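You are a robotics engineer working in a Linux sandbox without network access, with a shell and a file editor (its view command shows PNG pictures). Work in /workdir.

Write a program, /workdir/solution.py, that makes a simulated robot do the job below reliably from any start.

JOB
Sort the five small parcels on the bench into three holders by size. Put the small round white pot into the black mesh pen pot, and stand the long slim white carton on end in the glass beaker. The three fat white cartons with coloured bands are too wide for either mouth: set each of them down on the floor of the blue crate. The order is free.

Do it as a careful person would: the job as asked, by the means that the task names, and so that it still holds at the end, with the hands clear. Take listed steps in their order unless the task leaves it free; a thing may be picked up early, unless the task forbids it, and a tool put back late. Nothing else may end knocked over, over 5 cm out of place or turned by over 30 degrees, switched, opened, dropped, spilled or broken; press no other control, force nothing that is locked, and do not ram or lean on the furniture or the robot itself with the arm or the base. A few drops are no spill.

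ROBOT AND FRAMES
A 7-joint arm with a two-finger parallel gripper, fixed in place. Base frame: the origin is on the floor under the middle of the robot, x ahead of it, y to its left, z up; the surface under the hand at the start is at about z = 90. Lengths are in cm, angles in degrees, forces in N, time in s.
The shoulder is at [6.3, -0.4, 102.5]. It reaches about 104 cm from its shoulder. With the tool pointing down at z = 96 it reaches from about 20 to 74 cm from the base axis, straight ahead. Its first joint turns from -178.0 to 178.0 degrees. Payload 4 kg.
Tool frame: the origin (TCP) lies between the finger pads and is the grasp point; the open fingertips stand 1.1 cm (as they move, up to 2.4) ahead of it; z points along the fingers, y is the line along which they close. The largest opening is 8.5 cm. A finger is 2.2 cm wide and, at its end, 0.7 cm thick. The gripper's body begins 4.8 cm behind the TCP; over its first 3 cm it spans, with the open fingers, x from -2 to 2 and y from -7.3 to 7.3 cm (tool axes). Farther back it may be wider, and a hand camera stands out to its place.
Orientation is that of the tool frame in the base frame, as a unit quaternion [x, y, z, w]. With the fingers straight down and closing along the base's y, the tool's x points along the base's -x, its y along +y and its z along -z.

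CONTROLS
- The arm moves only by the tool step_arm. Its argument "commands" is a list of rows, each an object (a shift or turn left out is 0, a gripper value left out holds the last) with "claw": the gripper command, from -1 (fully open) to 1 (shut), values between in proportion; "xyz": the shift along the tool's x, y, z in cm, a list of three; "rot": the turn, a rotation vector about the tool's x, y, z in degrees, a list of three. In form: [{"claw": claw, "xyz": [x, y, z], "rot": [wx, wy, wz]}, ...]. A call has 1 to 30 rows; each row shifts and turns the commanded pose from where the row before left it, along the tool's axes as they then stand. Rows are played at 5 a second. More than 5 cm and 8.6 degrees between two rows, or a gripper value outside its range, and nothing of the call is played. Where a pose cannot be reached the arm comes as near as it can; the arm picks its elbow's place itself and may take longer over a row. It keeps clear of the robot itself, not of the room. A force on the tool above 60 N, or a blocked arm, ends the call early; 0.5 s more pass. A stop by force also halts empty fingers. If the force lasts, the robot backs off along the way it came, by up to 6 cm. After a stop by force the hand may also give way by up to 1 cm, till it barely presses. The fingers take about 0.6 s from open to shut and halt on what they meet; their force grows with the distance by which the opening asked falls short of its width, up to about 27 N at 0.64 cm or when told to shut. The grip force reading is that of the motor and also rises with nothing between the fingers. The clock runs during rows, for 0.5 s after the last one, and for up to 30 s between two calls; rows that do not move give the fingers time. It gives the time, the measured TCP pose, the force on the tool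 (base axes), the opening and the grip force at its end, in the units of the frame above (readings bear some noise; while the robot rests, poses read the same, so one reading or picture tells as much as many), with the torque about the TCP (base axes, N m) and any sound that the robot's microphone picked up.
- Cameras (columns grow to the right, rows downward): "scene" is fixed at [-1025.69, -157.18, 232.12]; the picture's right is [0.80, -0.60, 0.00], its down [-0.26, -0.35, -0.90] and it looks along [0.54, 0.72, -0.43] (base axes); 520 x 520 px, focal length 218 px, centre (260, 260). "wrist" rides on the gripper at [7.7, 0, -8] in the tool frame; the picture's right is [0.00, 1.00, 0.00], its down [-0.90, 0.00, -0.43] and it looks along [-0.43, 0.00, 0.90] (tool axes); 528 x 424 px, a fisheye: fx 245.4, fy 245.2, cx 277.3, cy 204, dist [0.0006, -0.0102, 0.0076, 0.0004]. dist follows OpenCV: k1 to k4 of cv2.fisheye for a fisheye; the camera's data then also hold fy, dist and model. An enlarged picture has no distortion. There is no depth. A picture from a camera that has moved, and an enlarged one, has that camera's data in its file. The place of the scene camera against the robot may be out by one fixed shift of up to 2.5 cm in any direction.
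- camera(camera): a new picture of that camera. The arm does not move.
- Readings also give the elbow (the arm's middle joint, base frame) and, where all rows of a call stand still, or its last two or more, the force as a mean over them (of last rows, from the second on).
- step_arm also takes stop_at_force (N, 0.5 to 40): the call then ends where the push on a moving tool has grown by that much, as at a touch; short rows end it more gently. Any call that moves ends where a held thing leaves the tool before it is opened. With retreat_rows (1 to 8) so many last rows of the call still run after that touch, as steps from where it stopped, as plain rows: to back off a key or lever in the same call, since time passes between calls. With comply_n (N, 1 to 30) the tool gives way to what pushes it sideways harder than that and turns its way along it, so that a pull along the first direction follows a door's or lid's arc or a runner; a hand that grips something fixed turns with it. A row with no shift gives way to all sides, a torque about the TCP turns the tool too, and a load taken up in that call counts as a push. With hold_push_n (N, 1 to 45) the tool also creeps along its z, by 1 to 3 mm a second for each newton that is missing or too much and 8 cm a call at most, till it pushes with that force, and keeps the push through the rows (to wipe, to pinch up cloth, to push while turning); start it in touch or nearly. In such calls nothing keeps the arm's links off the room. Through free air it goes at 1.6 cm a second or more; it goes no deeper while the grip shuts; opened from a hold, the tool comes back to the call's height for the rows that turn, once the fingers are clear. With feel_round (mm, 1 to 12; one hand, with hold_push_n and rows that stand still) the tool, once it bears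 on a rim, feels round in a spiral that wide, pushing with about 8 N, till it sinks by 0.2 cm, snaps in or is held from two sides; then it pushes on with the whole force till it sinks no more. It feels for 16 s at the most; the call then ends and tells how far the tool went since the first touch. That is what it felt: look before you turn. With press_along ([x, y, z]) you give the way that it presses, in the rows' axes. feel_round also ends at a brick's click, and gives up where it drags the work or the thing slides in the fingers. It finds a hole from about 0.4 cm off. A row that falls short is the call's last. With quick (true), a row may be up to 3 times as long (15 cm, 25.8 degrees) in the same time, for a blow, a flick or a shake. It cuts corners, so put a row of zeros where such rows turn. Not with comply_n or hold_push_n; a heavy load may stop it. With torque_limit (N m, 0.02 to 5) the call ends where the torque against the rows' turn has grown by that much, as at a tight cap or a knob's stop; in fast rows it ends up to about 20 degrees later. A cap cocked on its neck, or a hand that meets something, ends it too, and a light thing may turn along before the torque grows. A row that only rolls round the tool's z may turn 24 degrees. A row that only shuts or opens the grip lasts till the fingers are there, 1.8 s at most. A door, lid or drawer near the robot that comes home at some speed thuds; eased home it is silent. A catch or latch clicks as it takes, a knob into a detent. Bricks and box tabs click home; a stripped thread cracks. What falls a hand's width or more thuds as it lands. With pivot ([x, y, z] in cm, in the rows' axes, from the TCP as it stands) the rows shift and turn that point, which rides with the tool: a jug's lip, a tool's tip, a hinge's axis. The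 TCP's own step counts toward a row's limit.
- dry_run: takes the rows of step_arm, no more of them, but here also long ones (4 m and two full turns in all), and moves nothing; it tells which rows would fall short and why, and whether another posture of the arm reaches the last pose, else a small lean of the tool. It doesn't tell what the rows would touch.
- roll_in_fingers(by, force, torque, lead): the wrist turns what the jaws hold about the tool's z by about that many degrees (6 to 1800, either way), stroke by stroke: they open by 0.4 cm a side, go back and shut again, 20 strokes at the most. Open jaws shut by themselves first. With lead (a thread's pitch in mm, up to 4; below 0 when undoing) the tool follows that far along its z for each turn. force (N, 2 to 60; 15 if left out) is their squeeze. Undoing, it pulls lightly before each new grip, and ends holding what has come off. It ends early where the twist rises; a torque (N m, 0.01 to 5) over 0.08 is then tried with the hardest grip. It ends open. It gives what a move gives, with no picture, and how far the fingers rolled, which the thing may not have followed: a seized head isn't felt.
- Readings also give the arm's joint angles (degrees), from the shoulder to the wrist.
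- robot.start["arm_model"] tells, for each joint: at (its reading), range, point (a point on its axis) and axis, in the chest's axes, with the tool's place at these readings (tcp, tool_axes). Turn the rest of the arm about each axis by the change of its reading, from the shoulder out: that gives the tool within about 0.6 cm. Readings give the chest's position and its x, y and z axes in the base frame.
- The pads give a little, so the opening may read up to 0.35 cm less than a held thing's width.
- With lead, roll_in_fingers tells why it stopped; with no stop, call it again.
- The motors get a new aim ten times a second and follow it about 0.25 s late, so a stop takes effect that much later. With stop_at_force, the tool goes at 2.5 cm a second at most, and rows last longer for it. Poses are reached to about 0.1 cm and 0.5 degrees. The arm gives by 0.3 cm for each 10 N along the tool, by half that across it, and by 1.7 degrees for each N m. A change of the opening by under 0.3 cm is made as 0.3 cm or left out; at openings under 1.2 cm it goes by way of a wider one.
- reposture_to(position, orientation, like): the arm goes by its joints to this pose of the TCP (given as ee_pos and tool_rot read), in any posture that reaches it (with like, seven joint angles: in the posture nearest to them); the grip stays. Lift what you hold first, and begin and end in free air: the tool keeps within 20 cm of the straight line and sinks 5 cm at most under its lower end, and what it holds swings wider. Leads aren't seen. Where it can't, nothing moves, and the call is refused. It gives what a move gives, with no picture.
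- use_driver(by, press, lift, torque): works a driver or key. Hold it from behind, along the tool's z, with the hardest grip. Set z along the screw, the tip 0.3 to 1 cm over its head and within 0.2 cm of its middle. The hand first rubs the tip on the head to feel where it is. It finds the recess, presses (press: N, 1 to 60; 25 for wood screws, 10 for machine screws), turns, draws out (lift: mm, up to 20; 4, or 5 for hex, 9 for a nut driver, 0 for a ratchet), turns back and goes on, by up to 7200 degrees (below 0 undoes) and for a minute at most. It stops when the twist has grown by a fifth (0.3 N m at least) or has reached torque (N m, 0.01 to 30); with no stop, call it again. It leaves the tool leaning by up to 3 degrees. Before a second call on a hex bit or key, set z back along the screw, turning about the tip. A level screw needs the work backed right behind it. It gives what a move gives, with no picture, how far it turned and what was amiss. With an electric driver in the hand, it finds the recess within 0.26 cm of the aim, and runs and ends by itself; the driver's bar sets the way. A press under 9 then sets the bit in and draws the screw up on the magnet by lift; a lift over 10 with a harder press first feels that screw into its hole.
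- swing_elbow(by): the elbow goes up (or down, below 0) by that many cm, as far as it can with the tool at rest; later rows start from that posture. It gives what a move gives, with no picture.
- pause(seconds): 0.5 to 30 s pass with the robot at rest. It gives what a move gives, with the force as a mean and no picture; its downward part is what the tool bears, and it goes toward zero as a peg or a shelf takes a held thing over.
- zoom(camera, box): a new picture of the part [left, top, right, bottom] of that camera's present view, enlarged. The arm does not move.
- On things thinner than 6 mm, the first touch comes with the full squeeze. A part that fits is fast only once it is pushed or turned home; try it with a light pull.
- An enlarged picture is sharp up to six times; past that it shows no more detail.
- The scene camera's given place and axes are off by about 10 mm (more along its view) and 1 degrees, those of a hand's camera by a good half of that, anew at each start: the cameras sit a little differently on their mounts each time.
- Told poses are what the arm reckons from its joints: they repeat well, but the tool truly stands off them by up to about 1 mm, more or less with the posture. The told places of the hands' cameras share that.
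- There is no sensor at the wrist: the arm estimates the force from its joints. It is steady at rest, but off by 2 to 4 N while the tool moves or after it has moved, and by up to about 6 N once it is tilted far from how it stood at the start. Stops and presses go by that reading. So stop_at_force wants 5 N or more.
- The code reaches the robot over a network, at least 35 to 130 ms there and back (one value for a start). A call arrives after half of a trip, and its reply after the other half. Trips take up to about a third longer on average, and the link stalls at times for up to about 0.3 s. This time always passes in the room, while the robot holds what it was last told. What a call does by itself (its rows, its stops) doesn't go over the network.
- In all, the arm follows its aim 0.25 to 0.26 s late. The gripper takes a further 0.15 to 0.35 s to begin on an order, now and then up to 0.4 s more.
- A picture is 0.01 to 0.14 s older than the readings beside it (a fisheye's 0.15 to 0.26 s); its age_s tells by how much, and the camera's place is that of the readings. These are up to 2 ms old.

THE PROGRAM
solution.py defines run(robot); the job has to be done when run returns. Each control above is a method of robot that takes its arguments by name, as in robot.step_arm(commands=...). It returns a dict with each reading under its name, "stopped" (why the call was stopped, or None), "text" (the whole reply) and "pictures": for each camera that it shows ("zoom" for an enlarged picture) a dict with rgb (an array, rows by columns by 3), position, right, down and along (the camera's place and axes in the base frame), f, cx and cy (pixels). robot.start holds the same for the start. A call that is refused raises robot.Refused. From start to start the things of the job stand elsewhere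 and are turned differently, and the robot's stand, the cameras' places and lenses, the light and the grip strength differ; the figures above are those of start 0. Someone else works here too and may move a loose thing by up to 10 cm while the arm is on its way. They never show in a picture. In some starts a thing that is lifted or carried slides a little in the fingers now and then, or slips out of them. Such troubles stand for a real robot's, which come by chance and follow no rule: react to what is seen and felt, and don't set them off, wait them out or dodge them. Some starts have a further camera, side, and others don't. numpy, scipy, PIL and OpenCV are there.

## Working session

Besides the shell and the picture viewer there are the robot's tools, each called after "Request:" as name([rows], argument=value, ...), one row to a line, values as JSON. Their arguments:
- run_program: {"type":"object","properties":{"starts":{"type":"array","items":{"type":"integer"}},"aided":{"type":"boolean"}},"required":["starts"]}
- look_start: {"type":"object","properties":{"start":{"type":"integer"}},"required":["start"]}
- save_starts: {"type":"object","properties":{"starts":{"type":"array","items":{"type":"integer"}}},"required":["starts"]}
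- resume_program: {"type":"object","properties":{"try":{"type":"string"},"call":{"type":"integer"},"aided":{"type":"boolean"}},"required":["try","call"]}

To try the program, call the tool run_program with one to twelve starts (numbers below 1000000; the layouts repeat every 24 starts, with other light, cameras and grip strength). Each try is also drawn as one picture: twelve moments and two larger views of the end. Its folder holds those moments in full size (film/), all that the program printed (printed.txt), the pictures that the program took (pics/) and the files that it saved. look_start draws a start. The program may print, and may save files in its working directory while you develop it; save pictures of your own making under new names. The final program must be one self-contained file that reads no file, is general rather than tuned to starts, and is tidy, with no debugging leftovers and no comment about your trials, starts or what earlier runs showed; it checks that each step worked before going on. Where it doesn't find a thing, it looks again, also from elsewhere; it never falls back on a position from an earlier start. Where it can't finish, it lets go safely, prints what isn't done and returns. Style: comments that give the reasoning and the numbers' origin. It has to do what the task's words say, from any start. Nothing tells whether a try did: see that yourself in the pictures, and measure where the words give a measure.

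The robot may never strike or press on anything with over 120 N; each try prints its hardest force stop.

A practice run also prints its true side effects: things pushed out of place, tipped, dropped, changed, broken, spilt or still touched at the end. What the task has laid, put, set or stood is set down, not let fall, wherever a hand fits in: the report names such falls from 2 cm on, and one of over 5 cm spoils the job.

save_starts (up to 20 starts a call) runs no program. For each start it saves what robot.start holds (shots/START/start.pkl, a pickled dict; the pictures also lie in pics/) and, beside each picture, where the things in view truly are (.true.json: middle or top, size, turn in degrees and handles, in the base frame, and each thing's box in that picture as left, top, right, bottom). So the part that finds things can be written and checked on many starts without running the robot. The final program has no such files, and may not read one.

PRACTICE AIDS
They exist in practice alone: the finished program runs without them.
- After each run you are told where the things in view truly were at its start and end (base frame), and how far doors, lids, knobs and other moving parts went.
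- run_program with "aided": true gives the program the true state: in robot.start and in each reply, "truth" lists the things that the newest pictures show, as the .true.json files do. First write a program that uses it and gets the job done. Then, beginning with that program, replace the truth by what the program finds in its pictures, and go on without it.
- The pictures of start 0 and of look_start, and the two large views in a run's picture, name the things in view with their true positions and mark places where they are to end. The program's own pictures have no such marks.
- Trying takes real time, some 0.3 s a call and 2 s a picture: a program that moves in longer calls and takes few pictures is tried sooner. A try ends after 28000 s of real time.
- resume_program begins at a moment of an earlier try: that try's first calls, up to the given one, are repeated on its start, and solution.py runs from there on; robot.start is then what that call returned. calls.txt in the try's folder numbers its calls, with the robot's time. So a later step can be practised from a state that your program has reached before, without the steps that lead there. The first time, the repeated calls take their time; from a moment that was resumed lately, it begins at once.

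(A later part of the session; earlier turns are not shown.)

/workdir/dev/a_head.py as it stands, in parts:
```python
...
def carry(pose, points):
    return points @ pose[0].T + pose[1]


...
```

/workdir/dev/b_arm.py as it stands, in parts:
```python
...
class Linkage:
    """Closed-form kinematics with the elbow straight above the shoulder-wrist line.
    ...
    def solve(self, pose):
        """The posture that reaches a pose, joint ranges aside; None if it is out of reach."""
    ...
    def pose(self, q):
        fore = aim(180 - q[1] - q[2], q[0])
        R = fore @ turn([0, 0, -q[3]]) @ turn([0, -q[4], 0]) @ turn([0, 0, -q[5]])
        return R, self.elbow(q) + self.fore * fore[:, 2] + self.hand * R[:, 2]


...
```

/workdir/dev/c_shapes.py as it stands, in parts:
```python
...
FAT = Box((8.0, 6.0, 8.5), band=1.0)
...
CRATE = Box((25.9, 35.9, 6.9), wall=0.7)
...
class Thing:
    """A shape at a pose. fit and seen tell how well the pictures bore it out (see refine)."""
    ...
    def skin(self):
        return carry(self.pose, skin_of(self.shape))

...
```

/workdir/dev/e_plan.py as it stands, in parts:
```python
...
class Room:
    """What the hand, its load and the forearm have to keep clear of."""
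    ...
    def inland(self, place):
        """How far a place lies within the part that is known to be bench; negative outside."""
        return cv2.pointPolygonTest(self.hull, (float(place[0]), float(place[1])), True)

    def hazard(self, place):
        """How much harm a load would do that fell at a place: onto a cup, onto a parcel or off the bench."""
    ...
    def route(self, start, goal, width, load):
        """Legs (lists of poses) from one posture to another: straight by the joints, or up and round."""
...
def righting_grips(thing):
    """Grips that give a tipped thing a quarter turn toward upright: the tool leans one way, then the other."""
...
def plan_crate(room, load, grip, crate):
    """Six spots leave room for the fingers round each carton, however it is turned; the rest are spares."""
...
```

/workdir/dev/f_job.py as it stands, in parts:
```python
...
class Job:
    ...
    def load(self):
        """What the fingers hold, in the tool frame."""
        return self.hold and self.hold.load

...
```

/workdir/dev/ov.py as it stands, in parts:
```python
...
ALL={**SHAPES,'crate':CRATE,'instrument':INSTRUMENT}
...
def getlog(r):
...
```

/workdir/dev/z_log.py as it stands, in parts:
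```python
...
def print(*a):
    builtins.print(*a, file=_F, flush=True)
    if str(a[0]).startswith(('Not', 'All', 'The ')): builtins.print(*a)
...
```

```bash
cd /workdir && cat dev/d_see.py
```

```text
# ---------------------------------------------------------------- pictures

def sample(image, uv):
    """Bilinear lookup at pixel places of any array shape; zero outside the image."""
    flat = uv.reshape(-1, 2).astype(np.float32)
    rows = np.resize(flat, (len(flat) // 1000 + 1, 1000, 2))     # remap takes no very long sides
    values = cv2.remap(image, rows, None, cv2.INTER_LINEAR).reshape(-1, *image.shape[2:])
    return values[:len(flat)].reshape(uv.shape[:-1] + image.shape[2:])


def edge_field(rgb, valid):
    """Edge strength and direction as (cos 2a, sin 2a) of the normal, whatever the contrast.

    White lies on white here, so faint edges must count as much as strong ones: the gradient is
    scaled by its own neighbourhood, down to the picture's grain. Soft shadows are filtered out.
    """
    r, g, b = cv2.split(np.log(rgb.astype(np.float32) + 8))
    xx = xy = yy = 0
    for channel in ((r + g + b) / 3, r - g, (r + g) / 2 - b):
        gy, gx = np.gradient(cv2.GaussianBlur(channel, (0, 0), 0.8) - cv2.GaussianBlur(channel, (0, 0), 3))
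        xx, xy, yy = xx + gx * gx, xy + gx * gy, yy + gy * gy
    power = xx + yy
    scale = 0.6 * power + 0.4 * cv2.GaussianBlur(power, (0, 0), 2) + 3 * np.median(power[valid]) + 1e-6
    return np.dstack([xx - yy, 2 * xy]) * (valid / scale)[..., None].astype(np.float32)


def told_lens(picture, tool):
    """The wrist camera's pose in the tool frame, as the robot tells it."""
    axes = np.column_stack([picture["right"], picture["down"], picture["along"]])
    return compose(inverse(tool), (Rotation.from_matrix(axes).as_matrix(), np.array(picture["position"])))


class View:
    """A wrist picture, the camera's pose, and the part that the hand and its load leave free.

    The camera's pose is reckoned from the tool's, so that sight and hand share every error of the arm.
    """

    def __init__(self, picture, tool, width, lens, load=None):
        self.rgb, self.tool = picture["rgb"], tool
        self.focus = np.array([picture["f"], picture["fy"]])
        self.centre = np.array([picture["cx"], picture["cy"]]) - 0.5    # pixel centres are whole numbers here
        self.dist = np.append(1, picture["dist"])
        self.width, self.load = width, load
        self.remount(lens)

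    def remount(self, lens):
        self.R, self.eye = compose(self.tool, lens)

    def imagined_at(self, tool):
        """This view as if the hand stood elsewhere, to tell what it would show from there."""
        view = copy.copy(self)
        view.free = self.free
        view.R, view.eye = compose(compose(tool, inverse(self.tool)), (self.R, self.eye))
        return view

    def project(self, points):
        c = (points - self.eye) @ self.R
        radius = np.maximum(np.hypot(c[..., 0], c[..., 1]), 1e-9)
        angle = np.arctan2(radius, c[..., 2])
        stretch = np.polyval(self.dist[::-1], np.minimum(angle, 1.3) ** 2)
        return c[..., :2] * (angle * stretch / radius)[..., None] * self.focus + self.centre

    def rays(self, uv):
        m = (uv - self.centre) / self.focus
        angle = radius = np.maximum(np.hypot(*m.T), 1e-9)
        for _ in range(4):
            angle = radius / np.polyval(self.dist[::-1], angle ** 2)
        return np.column_stack([m * (np.sin(angle) / radius)[:, None], np.cos(angle)]) @ self.R.T

    def free(self):
        mask = np.zeros(self.rgb.shape[:2], np.uint8)
        # The fisheye's image circle ends about 63 degrees off its axis.
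        cv2.circle(mask, self.centre.astype(int).tolist(), int(1.05 * self.focus[0]), 1, -1)
        mask[:3] = mask[-3:] = mask[:, :3] = mask[:, -3:] = 0
        centres, radii = hand_balls(round(self.width, 1))
        ahead = (centres[:, 2] > -9) & (centres[:, 0] < 3)
        centres, radii = carry(self.tool, centres[ahead]), radii[ahead]
        sizes = self.focus[0] * radii / np.linalg.norm(centres - self.eye, axis=1)
        for uv, size in zip(self.project(centres), sizes):
            cv2.circle(mask, uv.round().astype(int).tolist(), int(size + 6), 0, -1)
        if self.load:
            hull = cv2.convexHull(self.project(self.load.skin).astype(np.int32))
            cv2.fillPoly(mask, [hull], 0)
            cv2.polylines(mask, [hull], True, 0, 14)
        return mask.astype(np.float32)

    def edges(self):
        return edge_field(self.rgb, self.free > 0)

    def relief(self):
        """The picture's fine pattern, free of its lighting: sharp, and blurred for a wide search."""
        grey = np.log(self.rgb.mean(2, dtype=np.float32) + 8)
        return [cv2.GaussianBlur(grey, (0, 0), a) - cv2.GaussianBlur(grey, (0, 0), b) for a, b in ((0.8, 3), (2.2, 6))]

    def features(self):
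        """Places and unit codes of the small SIFT features; large ones lie too loosely."""
        sift = cv2.SIFT_create(contrastThreshold=0.015, enable_precise_upscale=True)
        mask = cv2.erode(self.free.astype(np.uint8), np.ones((9, 9), np.uint8))
        points, codes = sift.detectAndCompute(cv2.cvtColor(self.rgb, cv2.COLOR_RGB2GRAY), mask)
        small = [i for i, point in enumerate(points) if point.size < 9]
        if not small:
            return np.zeros((0, 2)), np.zeros((0, 128))
        return np.array([points[i].pt for i in small]), np.sqrt(codes[small] / codes[small].sum(1, keepdims=True))

    def shows(self, points, others=()):
        """Which points lie in the free part of the picture and behind no other thing."""
        seen = sample(self.free, self.project(points)) > 0.9
        for other in others:
            if not other.shape.see_through:
                # The steps along the line of sight must not skip the crate's thin wall.
                steps = np.arange(1.0, 13, 0.6) if other.shape is CRATE else np.arange(1.0, 25, 1.5)
                steps = np.minimum(steps[:, None], np.linalg.norm(self.eye - points, axis=1))
                seen &= other.distance(points + unit(self.eye - points) * steps[..., None]).min(0) > 0
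        return seen

    def colours(self, points):
        return sample(self.rgb, self.project(points)).astype(float) + 1

    def white(self):
        """The bench's colour: the bench fills most of each view and is the brightest large thing in it."""
        pixels = self.rgb[self.free > 0][::7]
        order = np.argsort(pixels.sum(1))
        return pixels[order[int(0.7 * len(order)):int(0.9 * len(order))]].mean(0) + 1


def match(codes_a, codes_b, apart):
    """Index pairs of features that are clearly each other's best match, among those not marked apart."""
    if min(apart.shape) < 2:
        return np.zeros((2, 0), int)
    unlike = 2 - 2 * codes_a @ codes_b.T + apart
    best, ranked = unlike.argmin(1), np.sort(unlike, 1)
    sure = (ranked[:, 0] < np.minimum(0.6 * ranked[:, 1], 0.2)) & (unlike.argmin(0)[best] == np.arange(len(best)))
    return np.nonzero(sure)[0], best[sure]


def calibrate(views, told):
    """The camera's true pose in the tool frame, and how many matched features bear it out.

    Each feature that two pictures share gives two rays, and these only meet if that pose is right.
    """
    def lens(error):
        return turn(error[:3]) @ told[0], told[1] + error[3:]

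    def spots(view):
        rays = view.rays(view.features[0])
        return view.eye + rays * ((BENCH + 5 - view.eye[2]) / np.minimum(rays[:, 2], -0.1))[:, None]

    pairs = []
    for a, b in itertools.combinations(views, 2):
        if np.linalg.norm(a.eye - b.eye) > 5:
            # Only features whose rays come near each other at the parcels' height may match.
            i, j = match(a.features[1], b.features[1], np.linalg.norm(spots(a)[:, None] - spots(b), axis=2) > 10)
            pairs.append((a, b, a.features[0][i], b.features[0][j]))

    def misses(error):
        """By how many pixels the rays miss each other; the last six terms keep the error small."""
        for view in views:
            view.remount(lens(error))
        terms = []
        for a, b, uv_a, uv_b in pairs:
            base, ray_a, ray_b = unit(b.eye - a.eye), a.rays(uv_a), b.rays(uv_b)
            n_a, n_b = np.cross(base, ray_a), np.cross(base, ray_b)
            terms.append(a.focus[0] * (n_a * ray_b).sum(1) / np.sqrt((n_a ** 2 + n_b ** 2).sum(1)))
        return np.concatenate(terms + [0.3 * error])

    error = np.zeros(6)
    for tolerance in (4, 1.5, 0.5):
        error = least_squares(misses, error, loss="cauchy", f_scale=tolerance).x
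    return lens(error), int((np.abs(misses(error)[:-6]) < 1).sum())


# ---------------------------------------------------------------- finding things

# Halfway between the fit of a thing in its true place and that of chance edges.
LEAST_FIT = {FAT: 0.45, SLIM: 0.48, POT: 0.34, PEN_POT: 0.5, BEAKER: 0.36, CRATE: 0.4, INSTRUMENT: 0.4}


def visible_edges(thing, view, others=()):
    """Points on the thing's edges that a view shows, their directions, and the share of all that face it."""
    eye = carry(inverse(thing.pose), view.eye)
    points, along = thing.shape.edges(eye)
    if not thing.shape.see_through:
        sight = points + unit(eye - points) * np.array([0.4, 1, 2, 4])[:, None, None]
        facing = thing.shape.distance(sight).min(0) > -0.01
        points, along = points[facing], along[facing]
    points, along = carry(thing.pose, points), along @ thing.pose[0].T
    # An edge that runs toward the eye is short in the picture and counts for less.
    weights = np.linalg.norm(np.cross(along, unit(points - view.eye)), axis=1)
    seen = view.shows(points, others)
    return points[seen], along[seen], weights[seen] / weights.sum()


def edge_support(view, points, along, weights, offsets):
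    """For each offset of some edge points, how strongly the picture has edges there that run the same way."""
    if not len(points):
        return np.zeros(len(offsets))
    d = unit(view.project(points + 0.1 * along) - view.project(points))
    normal = np.column_stack([d[:, 1] ** 2 - d[:, 0] ** 2, -2 * d[:, 0] * d[:, 1]])
    return np.einsum("opc,pc->o", sample(view.edges, view.project(points + offsets[:, None])), normal * weights[:, None])


def refine(thing, views, others=(), reach=0.6, swing=6.0, axis=UP):
    """Slide the thing across an axis, and turn it about it, till its edges lie on the pictures' edges.

    Returns the thing at the best pose within reach and swing. Its fit is the mean edge strength
    (near 1 on crisp edges, near 0 on none), and seen is how many whole views' worth showed it.
    """
    across = unit(np.cross(axis, np.eye(3)[np.argmin(np.abs(axis))]))
    plane = np.array([across, np.cross(axis, across)])
    if thing.shape.is_round and abs(thing.pose[0][:, 2] @ axis) > 0.99:
        swing = 0.0
    shift_step, turn_step = max(0.15, reach / 20), min(2.0, 12 / thing.shape.half.max())
    shifts, turns = int(reach / shift_step), int(swing / turn_step)
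    fit = seen = 0.0
    for _ in range(5):
        offsets = shift_step * np.array(list(itertools.product(range(-shifts, shifts + 1), repeat=2))) @ plane
        rotations = np.array([turn(axis * turn_step * k) for k in range(-turns, turns + 1)])
        scores, seen = np.zeros((len(rotations), len(offsets))), 0.0
        for view in views:
            points, along, weights = visible_edges(thing, view, others)
            if weights.sum() > 0.25:
                for k, R in enumerate(rotations):
                    turned = (points - thing.place) @ R.T + thing.place
                    scores[k] += edge_support(view, turned, along @ R.T, weights, offsets)
                seen += weights.sum()
        if not seen:
            break
        k, o = np.unravel_index(scores.argmax(), scores.shape)
        thing, fit = thing.at((rotations[k] @ thing.pose[0], thing.place + offsets[o])), scores[k, o] / seen
        shift_step, turn_step, shifts, turns = shift_step * 0.6, turn_step * 0.6, 1, min(turns, 1)
    return Thing(thing.name, thing.shape, thing.pose, fit if seen else 0.0, seen)


class Plan:
    """A level grid over part of the bench, onto which pictures are laid at a chosen height."""

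    def __init__(self, low, high, step):
        self.step = step
        x, y = np.meshgrid(np.arange(low[0], high[0], step), np.arange(low[1], high[1], step))
        self.points = np.dstack([x, y, 0 * x])

    def laid(self, views, height):
        """Each view's colours on the grid, and where it shows the grid steeply enough to trust."""
        points = self.points + height * UP
        for view in views:
            uv = view.project(points)
            valid = (sample(view.free, uv) > 0.9) & (unit(view.eye - points)[..., 2] > 0.55)
            if valid.sum() > 100:
                yield view, sample(view.rgb, uv), valid

    def peaks(self, scores, apart, count):
        """Grid indices of the highest scores that lie some way apart."""
        top = (scores == ndimage.maximum_filter(scores, int(apart / self.step) | 1)) & (scores > 0)
        return sorted(zip(*np.nonzero(top)), key=lambda index: -scores[index])[:count]


def candidates(thing, views, low, high, count):
    """Likely poses of a thing that rests as given, by its outline seen from above.

    Laid on the level of that outline, all pictures show it at one place, while edges at
    other heights fall apart.
    """
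    plan = Plan(low, high, 0.2)
    R, centre = thing.pose
    points, along = thing.shape.edges(R.T @ UP * 500)
    points, along = points @ R.T, along @ R.T
    level = 0.0 if thing.shape.is_round and abs(R[2, 2]) < 0.5 else points[:, 2].max()
    outline = (np.abs(points[:, 2] - level) < 0.8) & (np.abs(along[:, 2]) < 0.1)
    points, along = points[outline], along[outline]
    field, cover = np.zeros(plan.points.shape[:2] + (2,), np.float32), 0.0
    for _, rgb, valid in plan.laid(views, centre[2] + level):
        field += edge_field(rgb, valid)
        cover = cover + valid
    field /= np.float32(np.maximum(cover, 1) + 0.5)[..., None]
    upright = thing.shape.is_round and level > 0
    yaws = [0] if upright else range(0, 360 if thing.shape.band or thing.shape.is_round else 180, 5)
    size, scores = int(np.abs(points).max() * 1.5 / plan.step) + 2, []
    for yaw in yaws:
        uv = (points @ turn(yaw * UP).T)[:, :2] / plan.step + size
        angle = 2 * (np.arctan2(along[:, 1], along[:, 0]) + np.radians(yaw))
        kernel = np.zeros((2 * size + 1, 2 * size + 1, 2), np.float32)
        np.add.at(kernel, tuple(uv.round().astype(int).T[::-1]), -np.column_stack([np.cos(angle), np.sin(angle)]))
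        scores.append(sum(cv2.filter2D(field[..., c], -1, kernel[..., c], borderType=cv2.BORDER_CONSTANT) for c in (0, 1)))
    scores = np.array(scores)
    return [thing.at((turn(yaws[scores[(slice(None), *index)].argmax()] * UP) @ R, plan.points[index] + centre[2] * UP))
            for index in plan.peaks(scores.max(0), 2.0, count)]


def find_large(thing, views, level, matches, sides):
    """Place the crate or the instrument by its colour at a level, then by its edges.

    matches(colours) tells the thing's colour; sides are those on which bare surroundings can be seen.
    """
    plan = Plan((0, -20), (125, 95), 0.5)
    hits = cover = 0
    for view, rgb, valid in plan.laid(views, level):
        hits, cover = hits + (matches(rgb / view.white) & valid), cover + valid
    vote = np.where(hits > 0.8 * cover, 1, np.where(cover > 0, -1, 0)).astype(np.float32)
    span = np.arange(-32, 32.1, plan.step)
    found = []
    for yaw in sorted(range(-21, 22, 7), key=abs):
        local = np.dstack(np.meshgrid(span, span)) @ turn(yaw * UP)[:2, :2]
        excess = np.abs(local) - thing.shape.half[:2]
        beyond = np.any([(local @ side > thing.shape.half[:2] @ np.abs(side)) for side in sides], axis=0)
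        kernel = np.where(excess.max(2) < 0, 1.0, -1.0 * (beyond & (excess.max(2) < 4))).astype(np.float32)
        scores = cv2.filter2D(vote, -1, kernel, borderType=cv2.BORDER_CONSTANT)
        index = np.unravel_index(scores.argmax(), scores.shape)
        rough = thing.at((turn(yaw * UP), plan.points[index] + thing.place[2] * UP))
        found.append(refine(refine(rough, views, reach=5, swing=3.5), views, swing=1.5))
        if found[-1].fit > 0.6:       # no wrong pose fits this well
            break
    return max(found, key=lambda t: t.fit)


def resting(name, shape, tilt=(0, 0, 0), floor=BENCH):
    """A thing on a floor, tipped by a rotation vector, at no particular place."""
    R = turn(tilt)
    return Thing(name, shape, (R, (floor + shape.extent(R)[2]) * UP))


def find_crate(views):
    def blue(c):
        return (c[..., 2] > 1.7 * c[..., 0]) & (c[..., 2] > 0.15)
    return find_large(resting("crate", CRATE), views, BENCH + 7, blue, [(1, 0), (-1, 0), (0, 1), (0, -1)])


def find_instrument(views):
    def dark(c):
        return (c[..., 2] < 0.6) & (c[..., 2] < 1.7 * c[..., 0])     # its yellow label too
    # Just over the crate's rim; the instrument hides the bench behind it and to its left.
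    instrument = resting("instrument", INSTRUMENT, floor=BENCH + INSTRUMENT_FEET)
    return find_large(instrument, views, BENCH + 7.5, dark, [(-1, 0), (0, -1)])


def shade(thing, views):
    """How white the thing's middle is, as a share of the bench's brightness in its weakest colour."""
    spots = thing.place + np.array([r * heading(a) for r in (0.7, 1.4) for a in range(0, 360, 30)])
    spots[:, 2] = thing.bottom + HOLDER_FLOOR if thing.shape.see_through else thing.top
    shares = np.concatenate([(view.colours(spots) / view.white).min(1)[view.shows(spots)] for view in views])
    return np.percentile(shares, 75) if len(shares) else None


def believable(thing, views, others):
    """Whether the edges fit well enough, the shade is right, and the place is free."""
    if thing.fit < LEAST_FIT[thing.shape] or any(overlap(thing, other) for other in others):
        return False
    brightness = None if thing.askew else shade(thing, views)
    return brightness is None or (brightness < 0.45) == (thing.shape is PEN_POT)


def overlap(a, b):
    """Whether two things claim the same room; a cup claims its inside too."""
    if (a.shape.see_through or b.shape.see_through) and np.linalg.norm((a.place - b.place)[:2]) < 5.5:
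        return True
    return any(one.distance(two.skin if two.shape is CRATE else np.vstack([two.skin, two.place])).min() < -0.6
               for one, two in ((a, b), (b, a)))


def inside(thing, holder):
    local = carry(inverse(holder.pose), thing.place)
    return bool((np.abs(local[:2]) < holder.shape.half[:2]).all())


def on_floor(thing, others):
    """The thing at the height of what it rests on: the bench, or a holder's floor."""
    held = any(inside(thing, other) for other in others if other.shape in (CRATE, PEN_POT, BEAKER))
    return thing.at(lifted(thing.pose, BENCH + held * HOLDER_FLOOR - thing.bottom))


def search(kinds, views, others, low, high):
    """Believable poses between two corners, best first, for a thing that rests in one of some ways."""
    found = []
    for kind in kinds:
        likely = [c for c in candidates(kind, views, low, high, 10) if not any(overlap(c, other) for other in others)]
        found += [refine(on_floor(c, others), views, others, reach=0.45, swing=4) for c in likely[:6]]
    return sorted((c for c in found if believable(c, views, others)), key=lambda c: -c.fit)


def printed_points(views):
    """Places in the room of the features that two views share."""
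    points = [np.zeros((0, 3))]
    for a, b in itertools.combinations(views, 2):
        base, rays_a, rays_b = b.eye - a.eye, a.rays(a.features[0]), b.rays(b.features[0])
        if np.linalg.norm(base) > 5:
            # Only features whose rays meet, to within two pixels, may match.
            i, j = match(a.features[1], b.features[1], a.focus[0] * np.abs(unit(np.cross(base, rays_a)) @ rays_b.T) > 2)
            across = np.cross(rays_a[i], rays_b[j])
            depths = (np.cross(base, rays_b[j]) * across).sum(1) / np.maximum((across ** 2).sum(1), 1e-9)
            points.append(a.eye + rays_a[i] * depths[:, None])
    return np.concatenate(points)


def patches(points, count):
    """The planes (middle, upward normal) of some flat patches, each no larger than a carton's face."""
    random = np.random.default_rng(0)
    for _ in range(count):
        if len(points) < 6:
            return
        a, b, c = points[random.integers(len(points), size=(3, 3000))]
        normals, offsets = np.cross(b - a, c - a), points - (a + b + c)[:, None] / 3
        on = (np.abs(np.einsum("tpc,tc->tp", offsets, unit(normals))) < 0.15) & (np.linalg.norm(offsets, axis=2) < 5)
        on = on[np.argmax(on.sum(1) * (np.linalg.norm(normals, axis=1) > 1))]
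        if on.sum() >= 5:
            normal = np.linalg.svd(points[on] - points[on].mean(0))[2][2]
            yield points[on].mean(0), normal
        points = points[~on]


def settle(thing, views, others):
    """Refine a pose in all six ways, by turns about each of the thing's axes."""
    for reach, swing in ((0.6, 8), (0.3, 4), (0.15, 2)):
        for axis in (2, 1, 0):
            thing = refine(thing, views, others, reach, swing, thing.pose[0][:, axis])
    return thing


def search_askew(kinds, views, others, low, high):
    """As search, for a carton that leans on something or lies on it.

    Its print gives the plane of a face. With the whole scene turned till that plane is level,
    the carton can be sought by its outline as if it rested flat.
    """
    points = printed_points(views)
    points = points[(points[:, :2] > low[:2]).all(1) & (points[:, :2] < high[:2]).all(1) & (np.abs(points[:, 2] - BENCH - 11) < 10)]
    for other in others:
        points = points[other.distance(points) > (1.5 if other.shape is INSTRUMENT else 0.5)]
    found = []
    for middle, normal in patches(points, 3):
        normal = normal * np.sign(sum(unit(view.eye - middle) @ normal for view in views))
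        R = Rotation.align_vectors(UP, normal)[0].as_matrix()
        for kind in kinds:
            level = R, kind.top * UP - R @ middle
            for c in candidates(kind, [view.imagined_at(compose(level, view.tool)) for view in views], (-12, -12), (12, 12), 3):
                if np.hypot(*c.place[:2]) < 5:
                    found.append(refine(c.at(compose(inverse(level), c.pose)), views, others, 0.45, 4, normal))
    found = [settle(c, views, others) for c in sorted(found, key=lambda c: -c.fit)[:4]]
    return sorted((c for c in found if c.bottom > BENCH - 0.5 and believable(c, views, others)), key=lambda c: -c.fit)


def ink(pose, views, others):
    """How well a fat carton's bands lie on ink: up to about 0.5 if they do, -0.3 on bare card, 0 if unseen.

    A band runs along one edge of the top, and along the upper edges of the two wide sides.
    """
    x, y, z = FAT.half
    across = np.linspace(-0.8 * x, 0.8 * x, 9)
    faces = [((0, 0, 1), [(0, y - 0.5, z), (0, 0, z), (0, -0.5 * y, z)])]
    faces += [((0, s, 0), [(0, s * y, z - 0.6), (0, s * y, 0), (0, s * y, -0.5 * z)]) for s in (-1, 1)]
    total, weight = 0.0, 0.1
    for view, (normal, lines) in itertools.product(views, faces):
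        points = carry(pose, np.array(lines)[:, None] + across[:, None] * [1, 0, 0])
        facing = unit(view.eye - points[0, 4]) @ pose[0] @ normal
        if facing > 0.15 and (seen := view.shows(points[0], others)).sum() > 4:
            colours = view.colours(points)
            paper = np.percentile(colours[1:], 85, axis=(0, 1))
            # A band takes over 0.6 of the light in some colour, bare card none.
            total += facing * (np.mean(1 - (colours[0, seen] / paper).min(1).clip(0, 1)) - 0.3)
            weight += facing
    return total / weight


def the_right_way_up(carton, views, others):
    """Of the eight poses in which a fat carton has much the same outline, the one that edges and bands favour."""
    quarter = carton.at((carton.pose[0] @ turn([0, 90, 0]), carton.place))
    quarter = settle(quarter, views, others) if carton.askew else refine(on_floor(quarter, others), views, others)
    flips = [turn(180 * axis) for axis in np.vstack([np.zeros(3), np.eye(3)])]
    options = [c.at((c.pose[0] @ flip, c.place)) for c in (carton, quarter) for flip in flips]
    return max(options, key=lambda c: c.fit + ink(c.pose, views, others))


# ---------------------------------------------------------------- watching the load

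class Hold:
    """How a load sits in the fingers, between which it can slide (x, z) and swing (about y).

    The load is followed by its edges and by its print as it looked in an earlier view. Edges
    alone would not do, since the camera sees the slim carton end on.
    """

    def __init__(self, load, view, others):
        self.first = self.load = load
        self.pad = np.array([0, 0, fingertip(view.width) - 0.7])      # the middle of the pads' touch
        self.motion, self.known = np.zeros(3), True
        self.memorise(view, others)

    def memorise(self, view, others):
        """Note the look of the print at some hundred inked points on the load."""
        load, self.shades = self.load, None
        if load.shape is POT:
            return
        face = np.zeros(view.free.shape, np.uint8)
        cv2.fillPoly(face, [cv2.convexHull(view.project(carry(view.tool, load.skin)).astype(np.int32))], 1)
        face = cv2.erode(face * (view.free > 0), np.ones((9, 9), np.uint8))
        uv = np.argwhere((face > 0) & (ndimage.maximum_filter(np.abs(view.relief[0]), 5) > 0.12))[:, ::-1]
        uv = uv[np.linspace(0, len(uv) - 1, min(len(uv), 800)).astype(int)].astype(float)
        # Each pixel's ray is walked until it meets the load.
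        rays = view.rays(uv) @ view.tool[0]
        points = np.tile(carry(inverse(view.tool), view.eye), (len(uv), 1))
        for _ in range(30):
            points += rays * load.distance(points)[:, None].clip(0, 5)
        marks = carry(inverse(load.pose), points)
        # The faces across x are blank, and a neighbour may hide part of the others.
        on = (load.distance(points) < 0.02) & (np.abs(marks[:, 0]) < load.shape.half[0] - 0.2)
        sight = np.linspace(carry(view.tool, points), view.eye, 30)
        for other in others:
            on &= other.distance(sight).min(0) > 0.4
        if on.sum() > 250:
            self.marks, self.shades = marks[on], [sample(relief, uv[on]) for relief in view.relief]

    def moved(self, motion):
        R = turn([0, motion[2], 0])
        return self.first.at(compose((R, self.pad - R @ self.pad + [motion[0], 0, motion[1]]), self.first.pose))

    def scores(self, view, motion, slides, blurred):
        """Edge fit and likeness of the print (each up to about 1) for slides from a motion."""
        held = self.moved(motion)
        held = held.at(compose(view.tool, held.pose))
        offsets = slides @ view.tool[0].T[[0, 2]]
        points, along, weights = visible_edges(held, view)
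        fit = edge_support(view, points, along, weights, offsets) / max(weights.sum(), 0.6)
        if not self.shades:
            return fit, fit
        step = 3 if blurred else 1
        marks = carry(held.pose, self.marks[::step])
        uv = view.project(marks + offsets[:, None])
        shown = sample(view.free, uv) * (held.distance(marks + unit(view.eye - marks)) > 0.1)
        a, b = self.shades[blurred][::step] * shown, sample(view.relief[blurred], uv) * shown
        return fit, (a * b).sum(1) / np.sqrt((a * a).sum(1) * (b * b).sum(1) + 1e-3) * np.minimum(1, 2 * shown.mean(1))

    def search(self, view, centre, counts, steps, edges, blurred=False):
        """For each swing on a grid round a motion, the best slide: (score, likeness, fit, motion), best first."""
        slides = steps[0] * np.array(list(itertools.product(range(-counts[0], counts[0] + 1), repeat=2)))
        found = []
        for swing in steps[1] * np.arange(-counts[1], counts[1] + 1):
            motions = centre + np.column_stack([slides, np.full(len(slides), swing)])
            fit, likeness = self.scores(view, centre + [0, 0, swing], slides, blurred)
            # Of motions that look alike, the one nearest to the last counts most; an outline tells less than print.
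            doubt = np.abs(motions - self.motion) @ [0.025, 0.025, 0.001] * (1 if self.shades else 13)
            scores = likeness + edges * fit - np.minimum(doubt, 0.2)
            best = scores.argmax()
            found.append((scores[best], likeness[best], fit[best], motions[best]))
        return sorted(found, key=lambda entry: -entry[0])

    def settle(self, view, motion, edges):
        for steps in ((0.12, 3), (0.06, 1.5), (0.03, 0.75)):
            best = self.search(view, motion, (2, 2), steps, edges)[0]
            motion = best[3]
        return best

    def update(self, view, others):
        """Bring the load's pose up to date; known tells whether the picture bore any pose out."""
        # While the print looks as it did, it is the finer gauge. After a wide swing the edges count as much.
        _, likeness, fit, motion = self.settle(view, self.motion, 0.1)
        if likeness < (0.75 if self.shades else 0.45):
            rough = self.search(view, np.array([0, 1.0, 0]), (14, 18), (0.2, 5), 1.0, blurred=True)
            starts = [self.motion] + [entry[3] for entry in rough if self.moved(entry[3]).distance(self.pad) < 0.8][:6]
            _, likeness, fit, motion = max((self.settle(view, start, 1.0) for start in starts), key=lambda entry: entry[0])
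        self.known = bool(likeness + fit > 0.7 or likeness > 0.6)
        if self.known:
            self.motion, self.load = motion, self.moved(motion)
            if self.shades and likeness < 0.75:
                self.memorise(view, others)
```

```bash
cd /workdir && cat dev/ov.py; python3 - <<'E'
import pickle,numpy as np,cv2
L=pickle.load(open('runs/016_start37/log.pkl','rb'))
ims=[L[i]['pic']['rgb'] for i in (50,51,52,56,58,70)]
im=np.vstack([np.hstack(ims[:3]),np.hstack(ims[3:])])
cv2.imwrite('/tmp/o.png',im[...,::-1])
for k,v in L[56]['truth'].items(): print(k,{a:b for a,b in v.items() if a in('centre','size','yaw','tilt')})
E
grep -n "" runs/016_start37/calls.txt | sed -n '/ 30[5-9]\./,/ 33[0-9]\./p' | cut -c1-160 | head -20
```

```text
import sys,pickle,glob
for f in('a_head','b_arm','c_shapes','d_see','e_plan','f_job'): exec(open(f'/workdir/dev/{f}.py').read())
np.set_printoptions(precision=2,suppress=True,linewidth=180)
ALL={**SHAPES,'crate':CRATE,'instrument':INSTRUMENT}
import os
def getlog(r):
    p=glob.glob(f'/workdir/runs/{r}/log.pkl')[0]; log=pickle.load(open(p,'rb'))
    if 'lens' not in log[0]:
        c='/tmp/lens_'+p.split('/')[-2]
        if not os.path.exists(c):
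            told=told_lens(log[0]['pic'],log[0]['pose'])
            pickle.dump(calibrate([View(l['pic'],l['pose'],l['width'],told) for l in log[:7]],told)[0],open(c,'wb'))
        lens=pickle.load(open(c,'rb'))
        for l in log: l['lens']=lens
    return log
def view(l): return View(l['pic'],l['pose'],l['width'],l['lens'])
def draw(l,on=True,zoom=1,crop=None,extra=()):
    v=view(l); im=cv2.resize(v.rgb,None,fx=zoom,fy=zoom,interpolation=cv2.INTER_CUBIC)
    T=[(Thing(n,ALL[n],p),(255,255,0)) for n,p in l['things'].items()]
    if l['load']: T+=[(Thing('l',ALL[l['load'][0]],compose(l['pose'],l['load'][k])),c) for k,c in((1,(255,0,0)),(2,(0,255,0)))]
    for th,col in (T if on else [])+list(extra):
        for u in v.project(visible_edges(th,v)[0]): cv2.circle(im,tuple(int(round((x+.5)*zoom-.5)) for x in u),1,col,-1)
    if crop: im=im[crop[1]*zoom:crop[3]*zoom,crop[0]*zoom:crop[2]*zoom]
    return im
def save(ims,cols):
    ims=ims+[0*ims[0]]*(-len(ims)%cols)
    cv2.imwrite('/tmp/o.png',np.vstack([np.hstack(ims[i:i+cols]) for i in range(0,len(ims),cols)])[...,::-1])
if __name__=='__main__':
    log=getlog(sys.argv[1]); mode=sys.argv[2]; idx=list(map(int,sys.argv[3:]))
    if mode=='z': save([draw(log[i],True,2,(140,70,410,370)) for i in idx],min(3,len(idx)))
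    else: save([draw(log[i],mode=='o') for i in idx],min(3,len(idx)))
weighing pot {'centre': [86.5, -2.2, 93.0], 'size': [4.8, 4.8, 5.3], 'yaw': 45.0, 'tilt': 0}
pen pot {'centre': [85.9, -2.1, 94.9], 'size': [8.0, 8.0, 9.8], 'yaw': 85.0, 'tilt': 0}
tube cap box {'centre': [60.8, -5.9, 95.4], 'size': [4.0, 10.0, 4.0], 'yaw': -12.0, 'tilt': 90}
beaker {'centre': [60.6, -6.3, 95.5], 'size': [8.2, 8.2, 11.0], 'yaw': -16.0, 'tilt': 0}
sealing ring box {'centre': [53.9, 33.7, 94.7], 'size': [8.0, 6.0, 8.5], 'yaw': 180.0, 'tilt': 0}
lens tissue box {'centre': [42.2, 44.6, 94.7], 'size': [8.0, 6.0, 8.5], 'yaw': 91.0, 'tilt': 0}
syringe filter box {'centre': [-30.2, 97.1, 4.2], 'size': [8.0, 6.0, 8.5], 'yaw': -90.0, 'tilt': 0}
incoming sample crate {'centre': [48.0, 44.5, 93.5], 'size': [36.0, 26.0, 7.0], 'yaw': -90.0, 'tilt': 0}
laminated log sheet {'centre': [110.9, -11.5, 128.0], 'size': [21.5, 30.0, 0.1], 'yaw': -90.0, 'tilt': 90}
spare detector {'centre': [86.9, 45.0, 105.0], 'size': [40.0, 36.3, 30.0], 'yaw': -90.0, 'tilt': 0}
wash bottle {'centre': [55.0, 88.1, 100.2], 'size': [9.5, 6.8, 20.4], 'yaw': -90.0, 'tilt': 0}
194:194 305.3 s pause
195:195 305.3 s camera
196:196 308.3 s step_arm
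197:197 309.4 s pause
198:198 309.4 s camera
199:199 321.9 s step_arm
200:200 325.7 s step_arm
201:201 326.8 s pause
202:202 328.8 s step_arm
203:203 334.4 s step_arm
```

View /tmp/o.png

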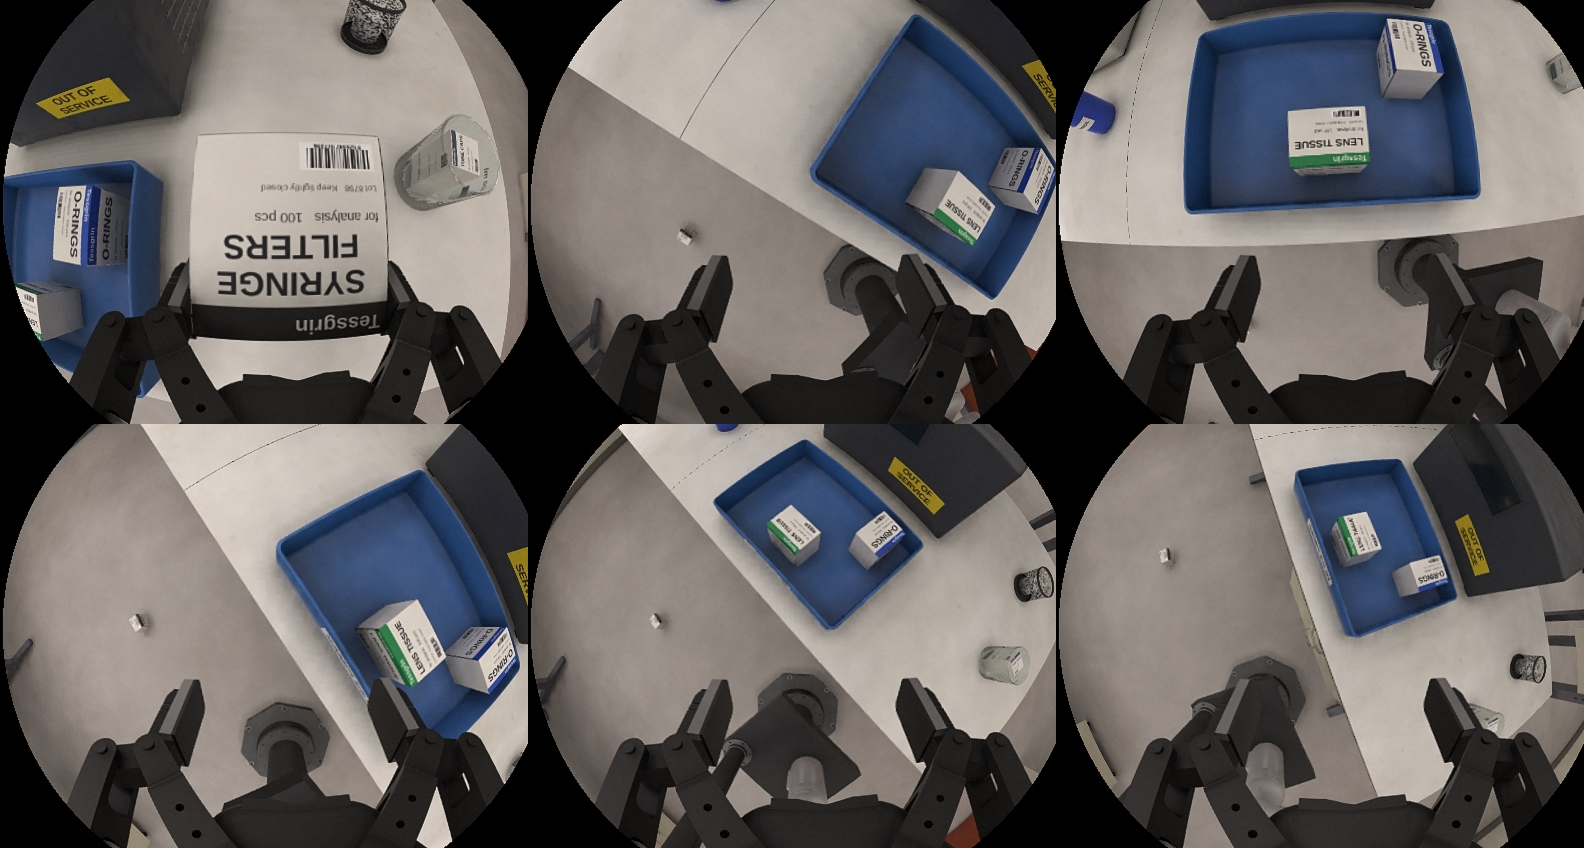

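```bash
cd /workdir && export OMP_NUM_THREADS=1 OPENBLAS_NUM_THREADS=1; ls shots | head -30; cat > dev/t_route.py <<'E'
exec(open('/workdir/dev/ov.py').read().split("if __name__")[0])
L=getlog('016_start37'); l=L[50]
start=pickle.load(open('/workdir/shots/13/start.pkl','rb'))
link=Linkage(start)
things=[Thing(n,ALL[n],p) for n,p in l['things'].items()]
first=[Thing(n,ALL[n],p) for n,p in L[8]['things'].items()]
marks=[p[:2] for t in first for p in t.skin[::5]]
room=Room(link,things,marks)
print(room.hull.reshape(-1,2))
load=Thing('third',FAT,l['load'][1])
class G: pass
c=Thing('third',FAT,L[48]['things']['third fat carton'])
g=[g for g in righting_grips(c) if g.form[:2]==(55,180) and np.allclose(g.load.pose[0],l['load'][2][0],atol=1e-3)][0]
put=plan_crate(room,load,g,[t for t in things if t.shape is CRATE][0]); print(put.pose[1],put.cost)
legs=room.route(link.solve(l['pose']),link.solve(put.hover),8,load)
for leg in legs:
    print('leg')
    for p in leg[::4]+leg[-1:]: x=carry(p,load.place); print(p[1],x,'haz %.1f inland %.1f'%(room.hazard(x),room.inland(x)),link.solve(p).round())
E
python3 dev/t_route.py
```

```text
0
1
10
11
12
13
14
15
16
17
18
19
2
20
21
22
23
3
4
5
6
7
8
9
[[104.83  64.9 ]
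 [ 69.03  64.9 ]
 [ 34.66  62.76]
 [ 34.11  12.69]
 [ 41.4  -11.38]
 [ 47.29 -12.49]
 [ 60.88 -10.36]
 [ 86.12  -6.09]
 [ 87.33  -5.85]
 [ 88.53  -5.16]
 [ 88.9   -4.81]
 [ 89.72  -3.46]
 [104.83  25.1 ]]
[41.1  55.22 96.75] 1.4027835809120681
leg
[ 50.86  11.96 106.62] [ 52.86  11.97 105.54] haz 0.0 inland 17.7 [ 24.   1. 113.  23.  36. -38.]
[ 47.64  15.56 108.23] [ 49.59  15.9  107.12] haz 0.0 inland 15.4 [ 32.  -2. 112.  25.  42. -29.]
[ 44.27  18.36 109.98] [ 46.11  18.99 108.8 ] haz 0.0 inland 11.9 [ 40.  -4. 111.  28.  48. -19.]
[ 40.88  20.41 111.85] [ 42.55  21.28 110.59] haz 0.0 inland 8.3 [ 49.  -7. 110.  30.  54. -10.]
[ 37.58  21.77 113.82] [ 39.07  22.82 112.46] haz 0.0 inland 4.8 [ 57.  -9. 109.  33.  60.   0.]
[ 34.47  22.51 115.87] [ 35.77  23.66 114.4 ] haz 0.0 inland 1.5 [ 65. -12. 108.  35.  66.  10.]
[ 34.94  25.26 117.67] [ 36.11  26.44 116.11] haz 0.0 inland 1.8 [ 67.  -9. 103.  36.  68.  20.]
[ 35.22  28.04 119.37] [ 36.26  29.21 117.72] haz 0.0 inland 2.0 [69. -6. 98. 37. 70. 29.]
[ 35.32  30.82 120.95] [ 36.24  31.96 119.21] haz 0.0 inland 1.9 [71. -3. 93. 38. 72. 39.]
[ 35.22  33.6  122.42] [ 36.05  34.67 120.59] haz 0.0 inland 1.7 [73. -0. 89. 38. 74. 49.]
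[ 34.93  36.36 123.77] [ 35.68  37.34 121.86] haz 0.5 inland 1.3 [75.  3. 84. 39. 76. 59.]
[ 34.45  39.07 125.01] [ 35.14  39.94 123.02] haz 1.1 inland 0.7 [77.  6. 79. 40. 78. 69.]
[ 33.79  41.74 126.12] [ 34.44  42.48 124.07] haz 1.5 inland -0.0 [79.  8. 74. 40. 79. 79.]
[ 33.59  42.39 126.37] [ 34.24  43.1  124.31] haz 1.5 inland -0.2 [80.  9. 73. 40. 80. 82.]
leg
[ 33.59  42.39 126.37] [ 34.24  43.1  124.31] haz 1.5 inland -0.2 [80.  9. 73. 40. 80. 82.]
[ 36.5   47.16 121.36] [ 37.3   47.61 119.28] haz 2.0 inland 2.8 [80. 19. 71. 46. 77. 82.]
[ 39.02  51.48 115.48] [ 39.97  51.69 113.43] haz 1.4 inland 5.4 [80. 28. 70. 52. 75. 82.]
[ 41.1   55.22 108.75] [ 42.18  55.23 106.75] haz 0.1 inland 7.6 [80. 38. 69. 58. 72. 82.]
[ 41.1   55.22 108.75] [ 42.18  55.23 106.75] haz 0.1 inland 7.6 [80. 38. 69. 58. 72. 82.]
```

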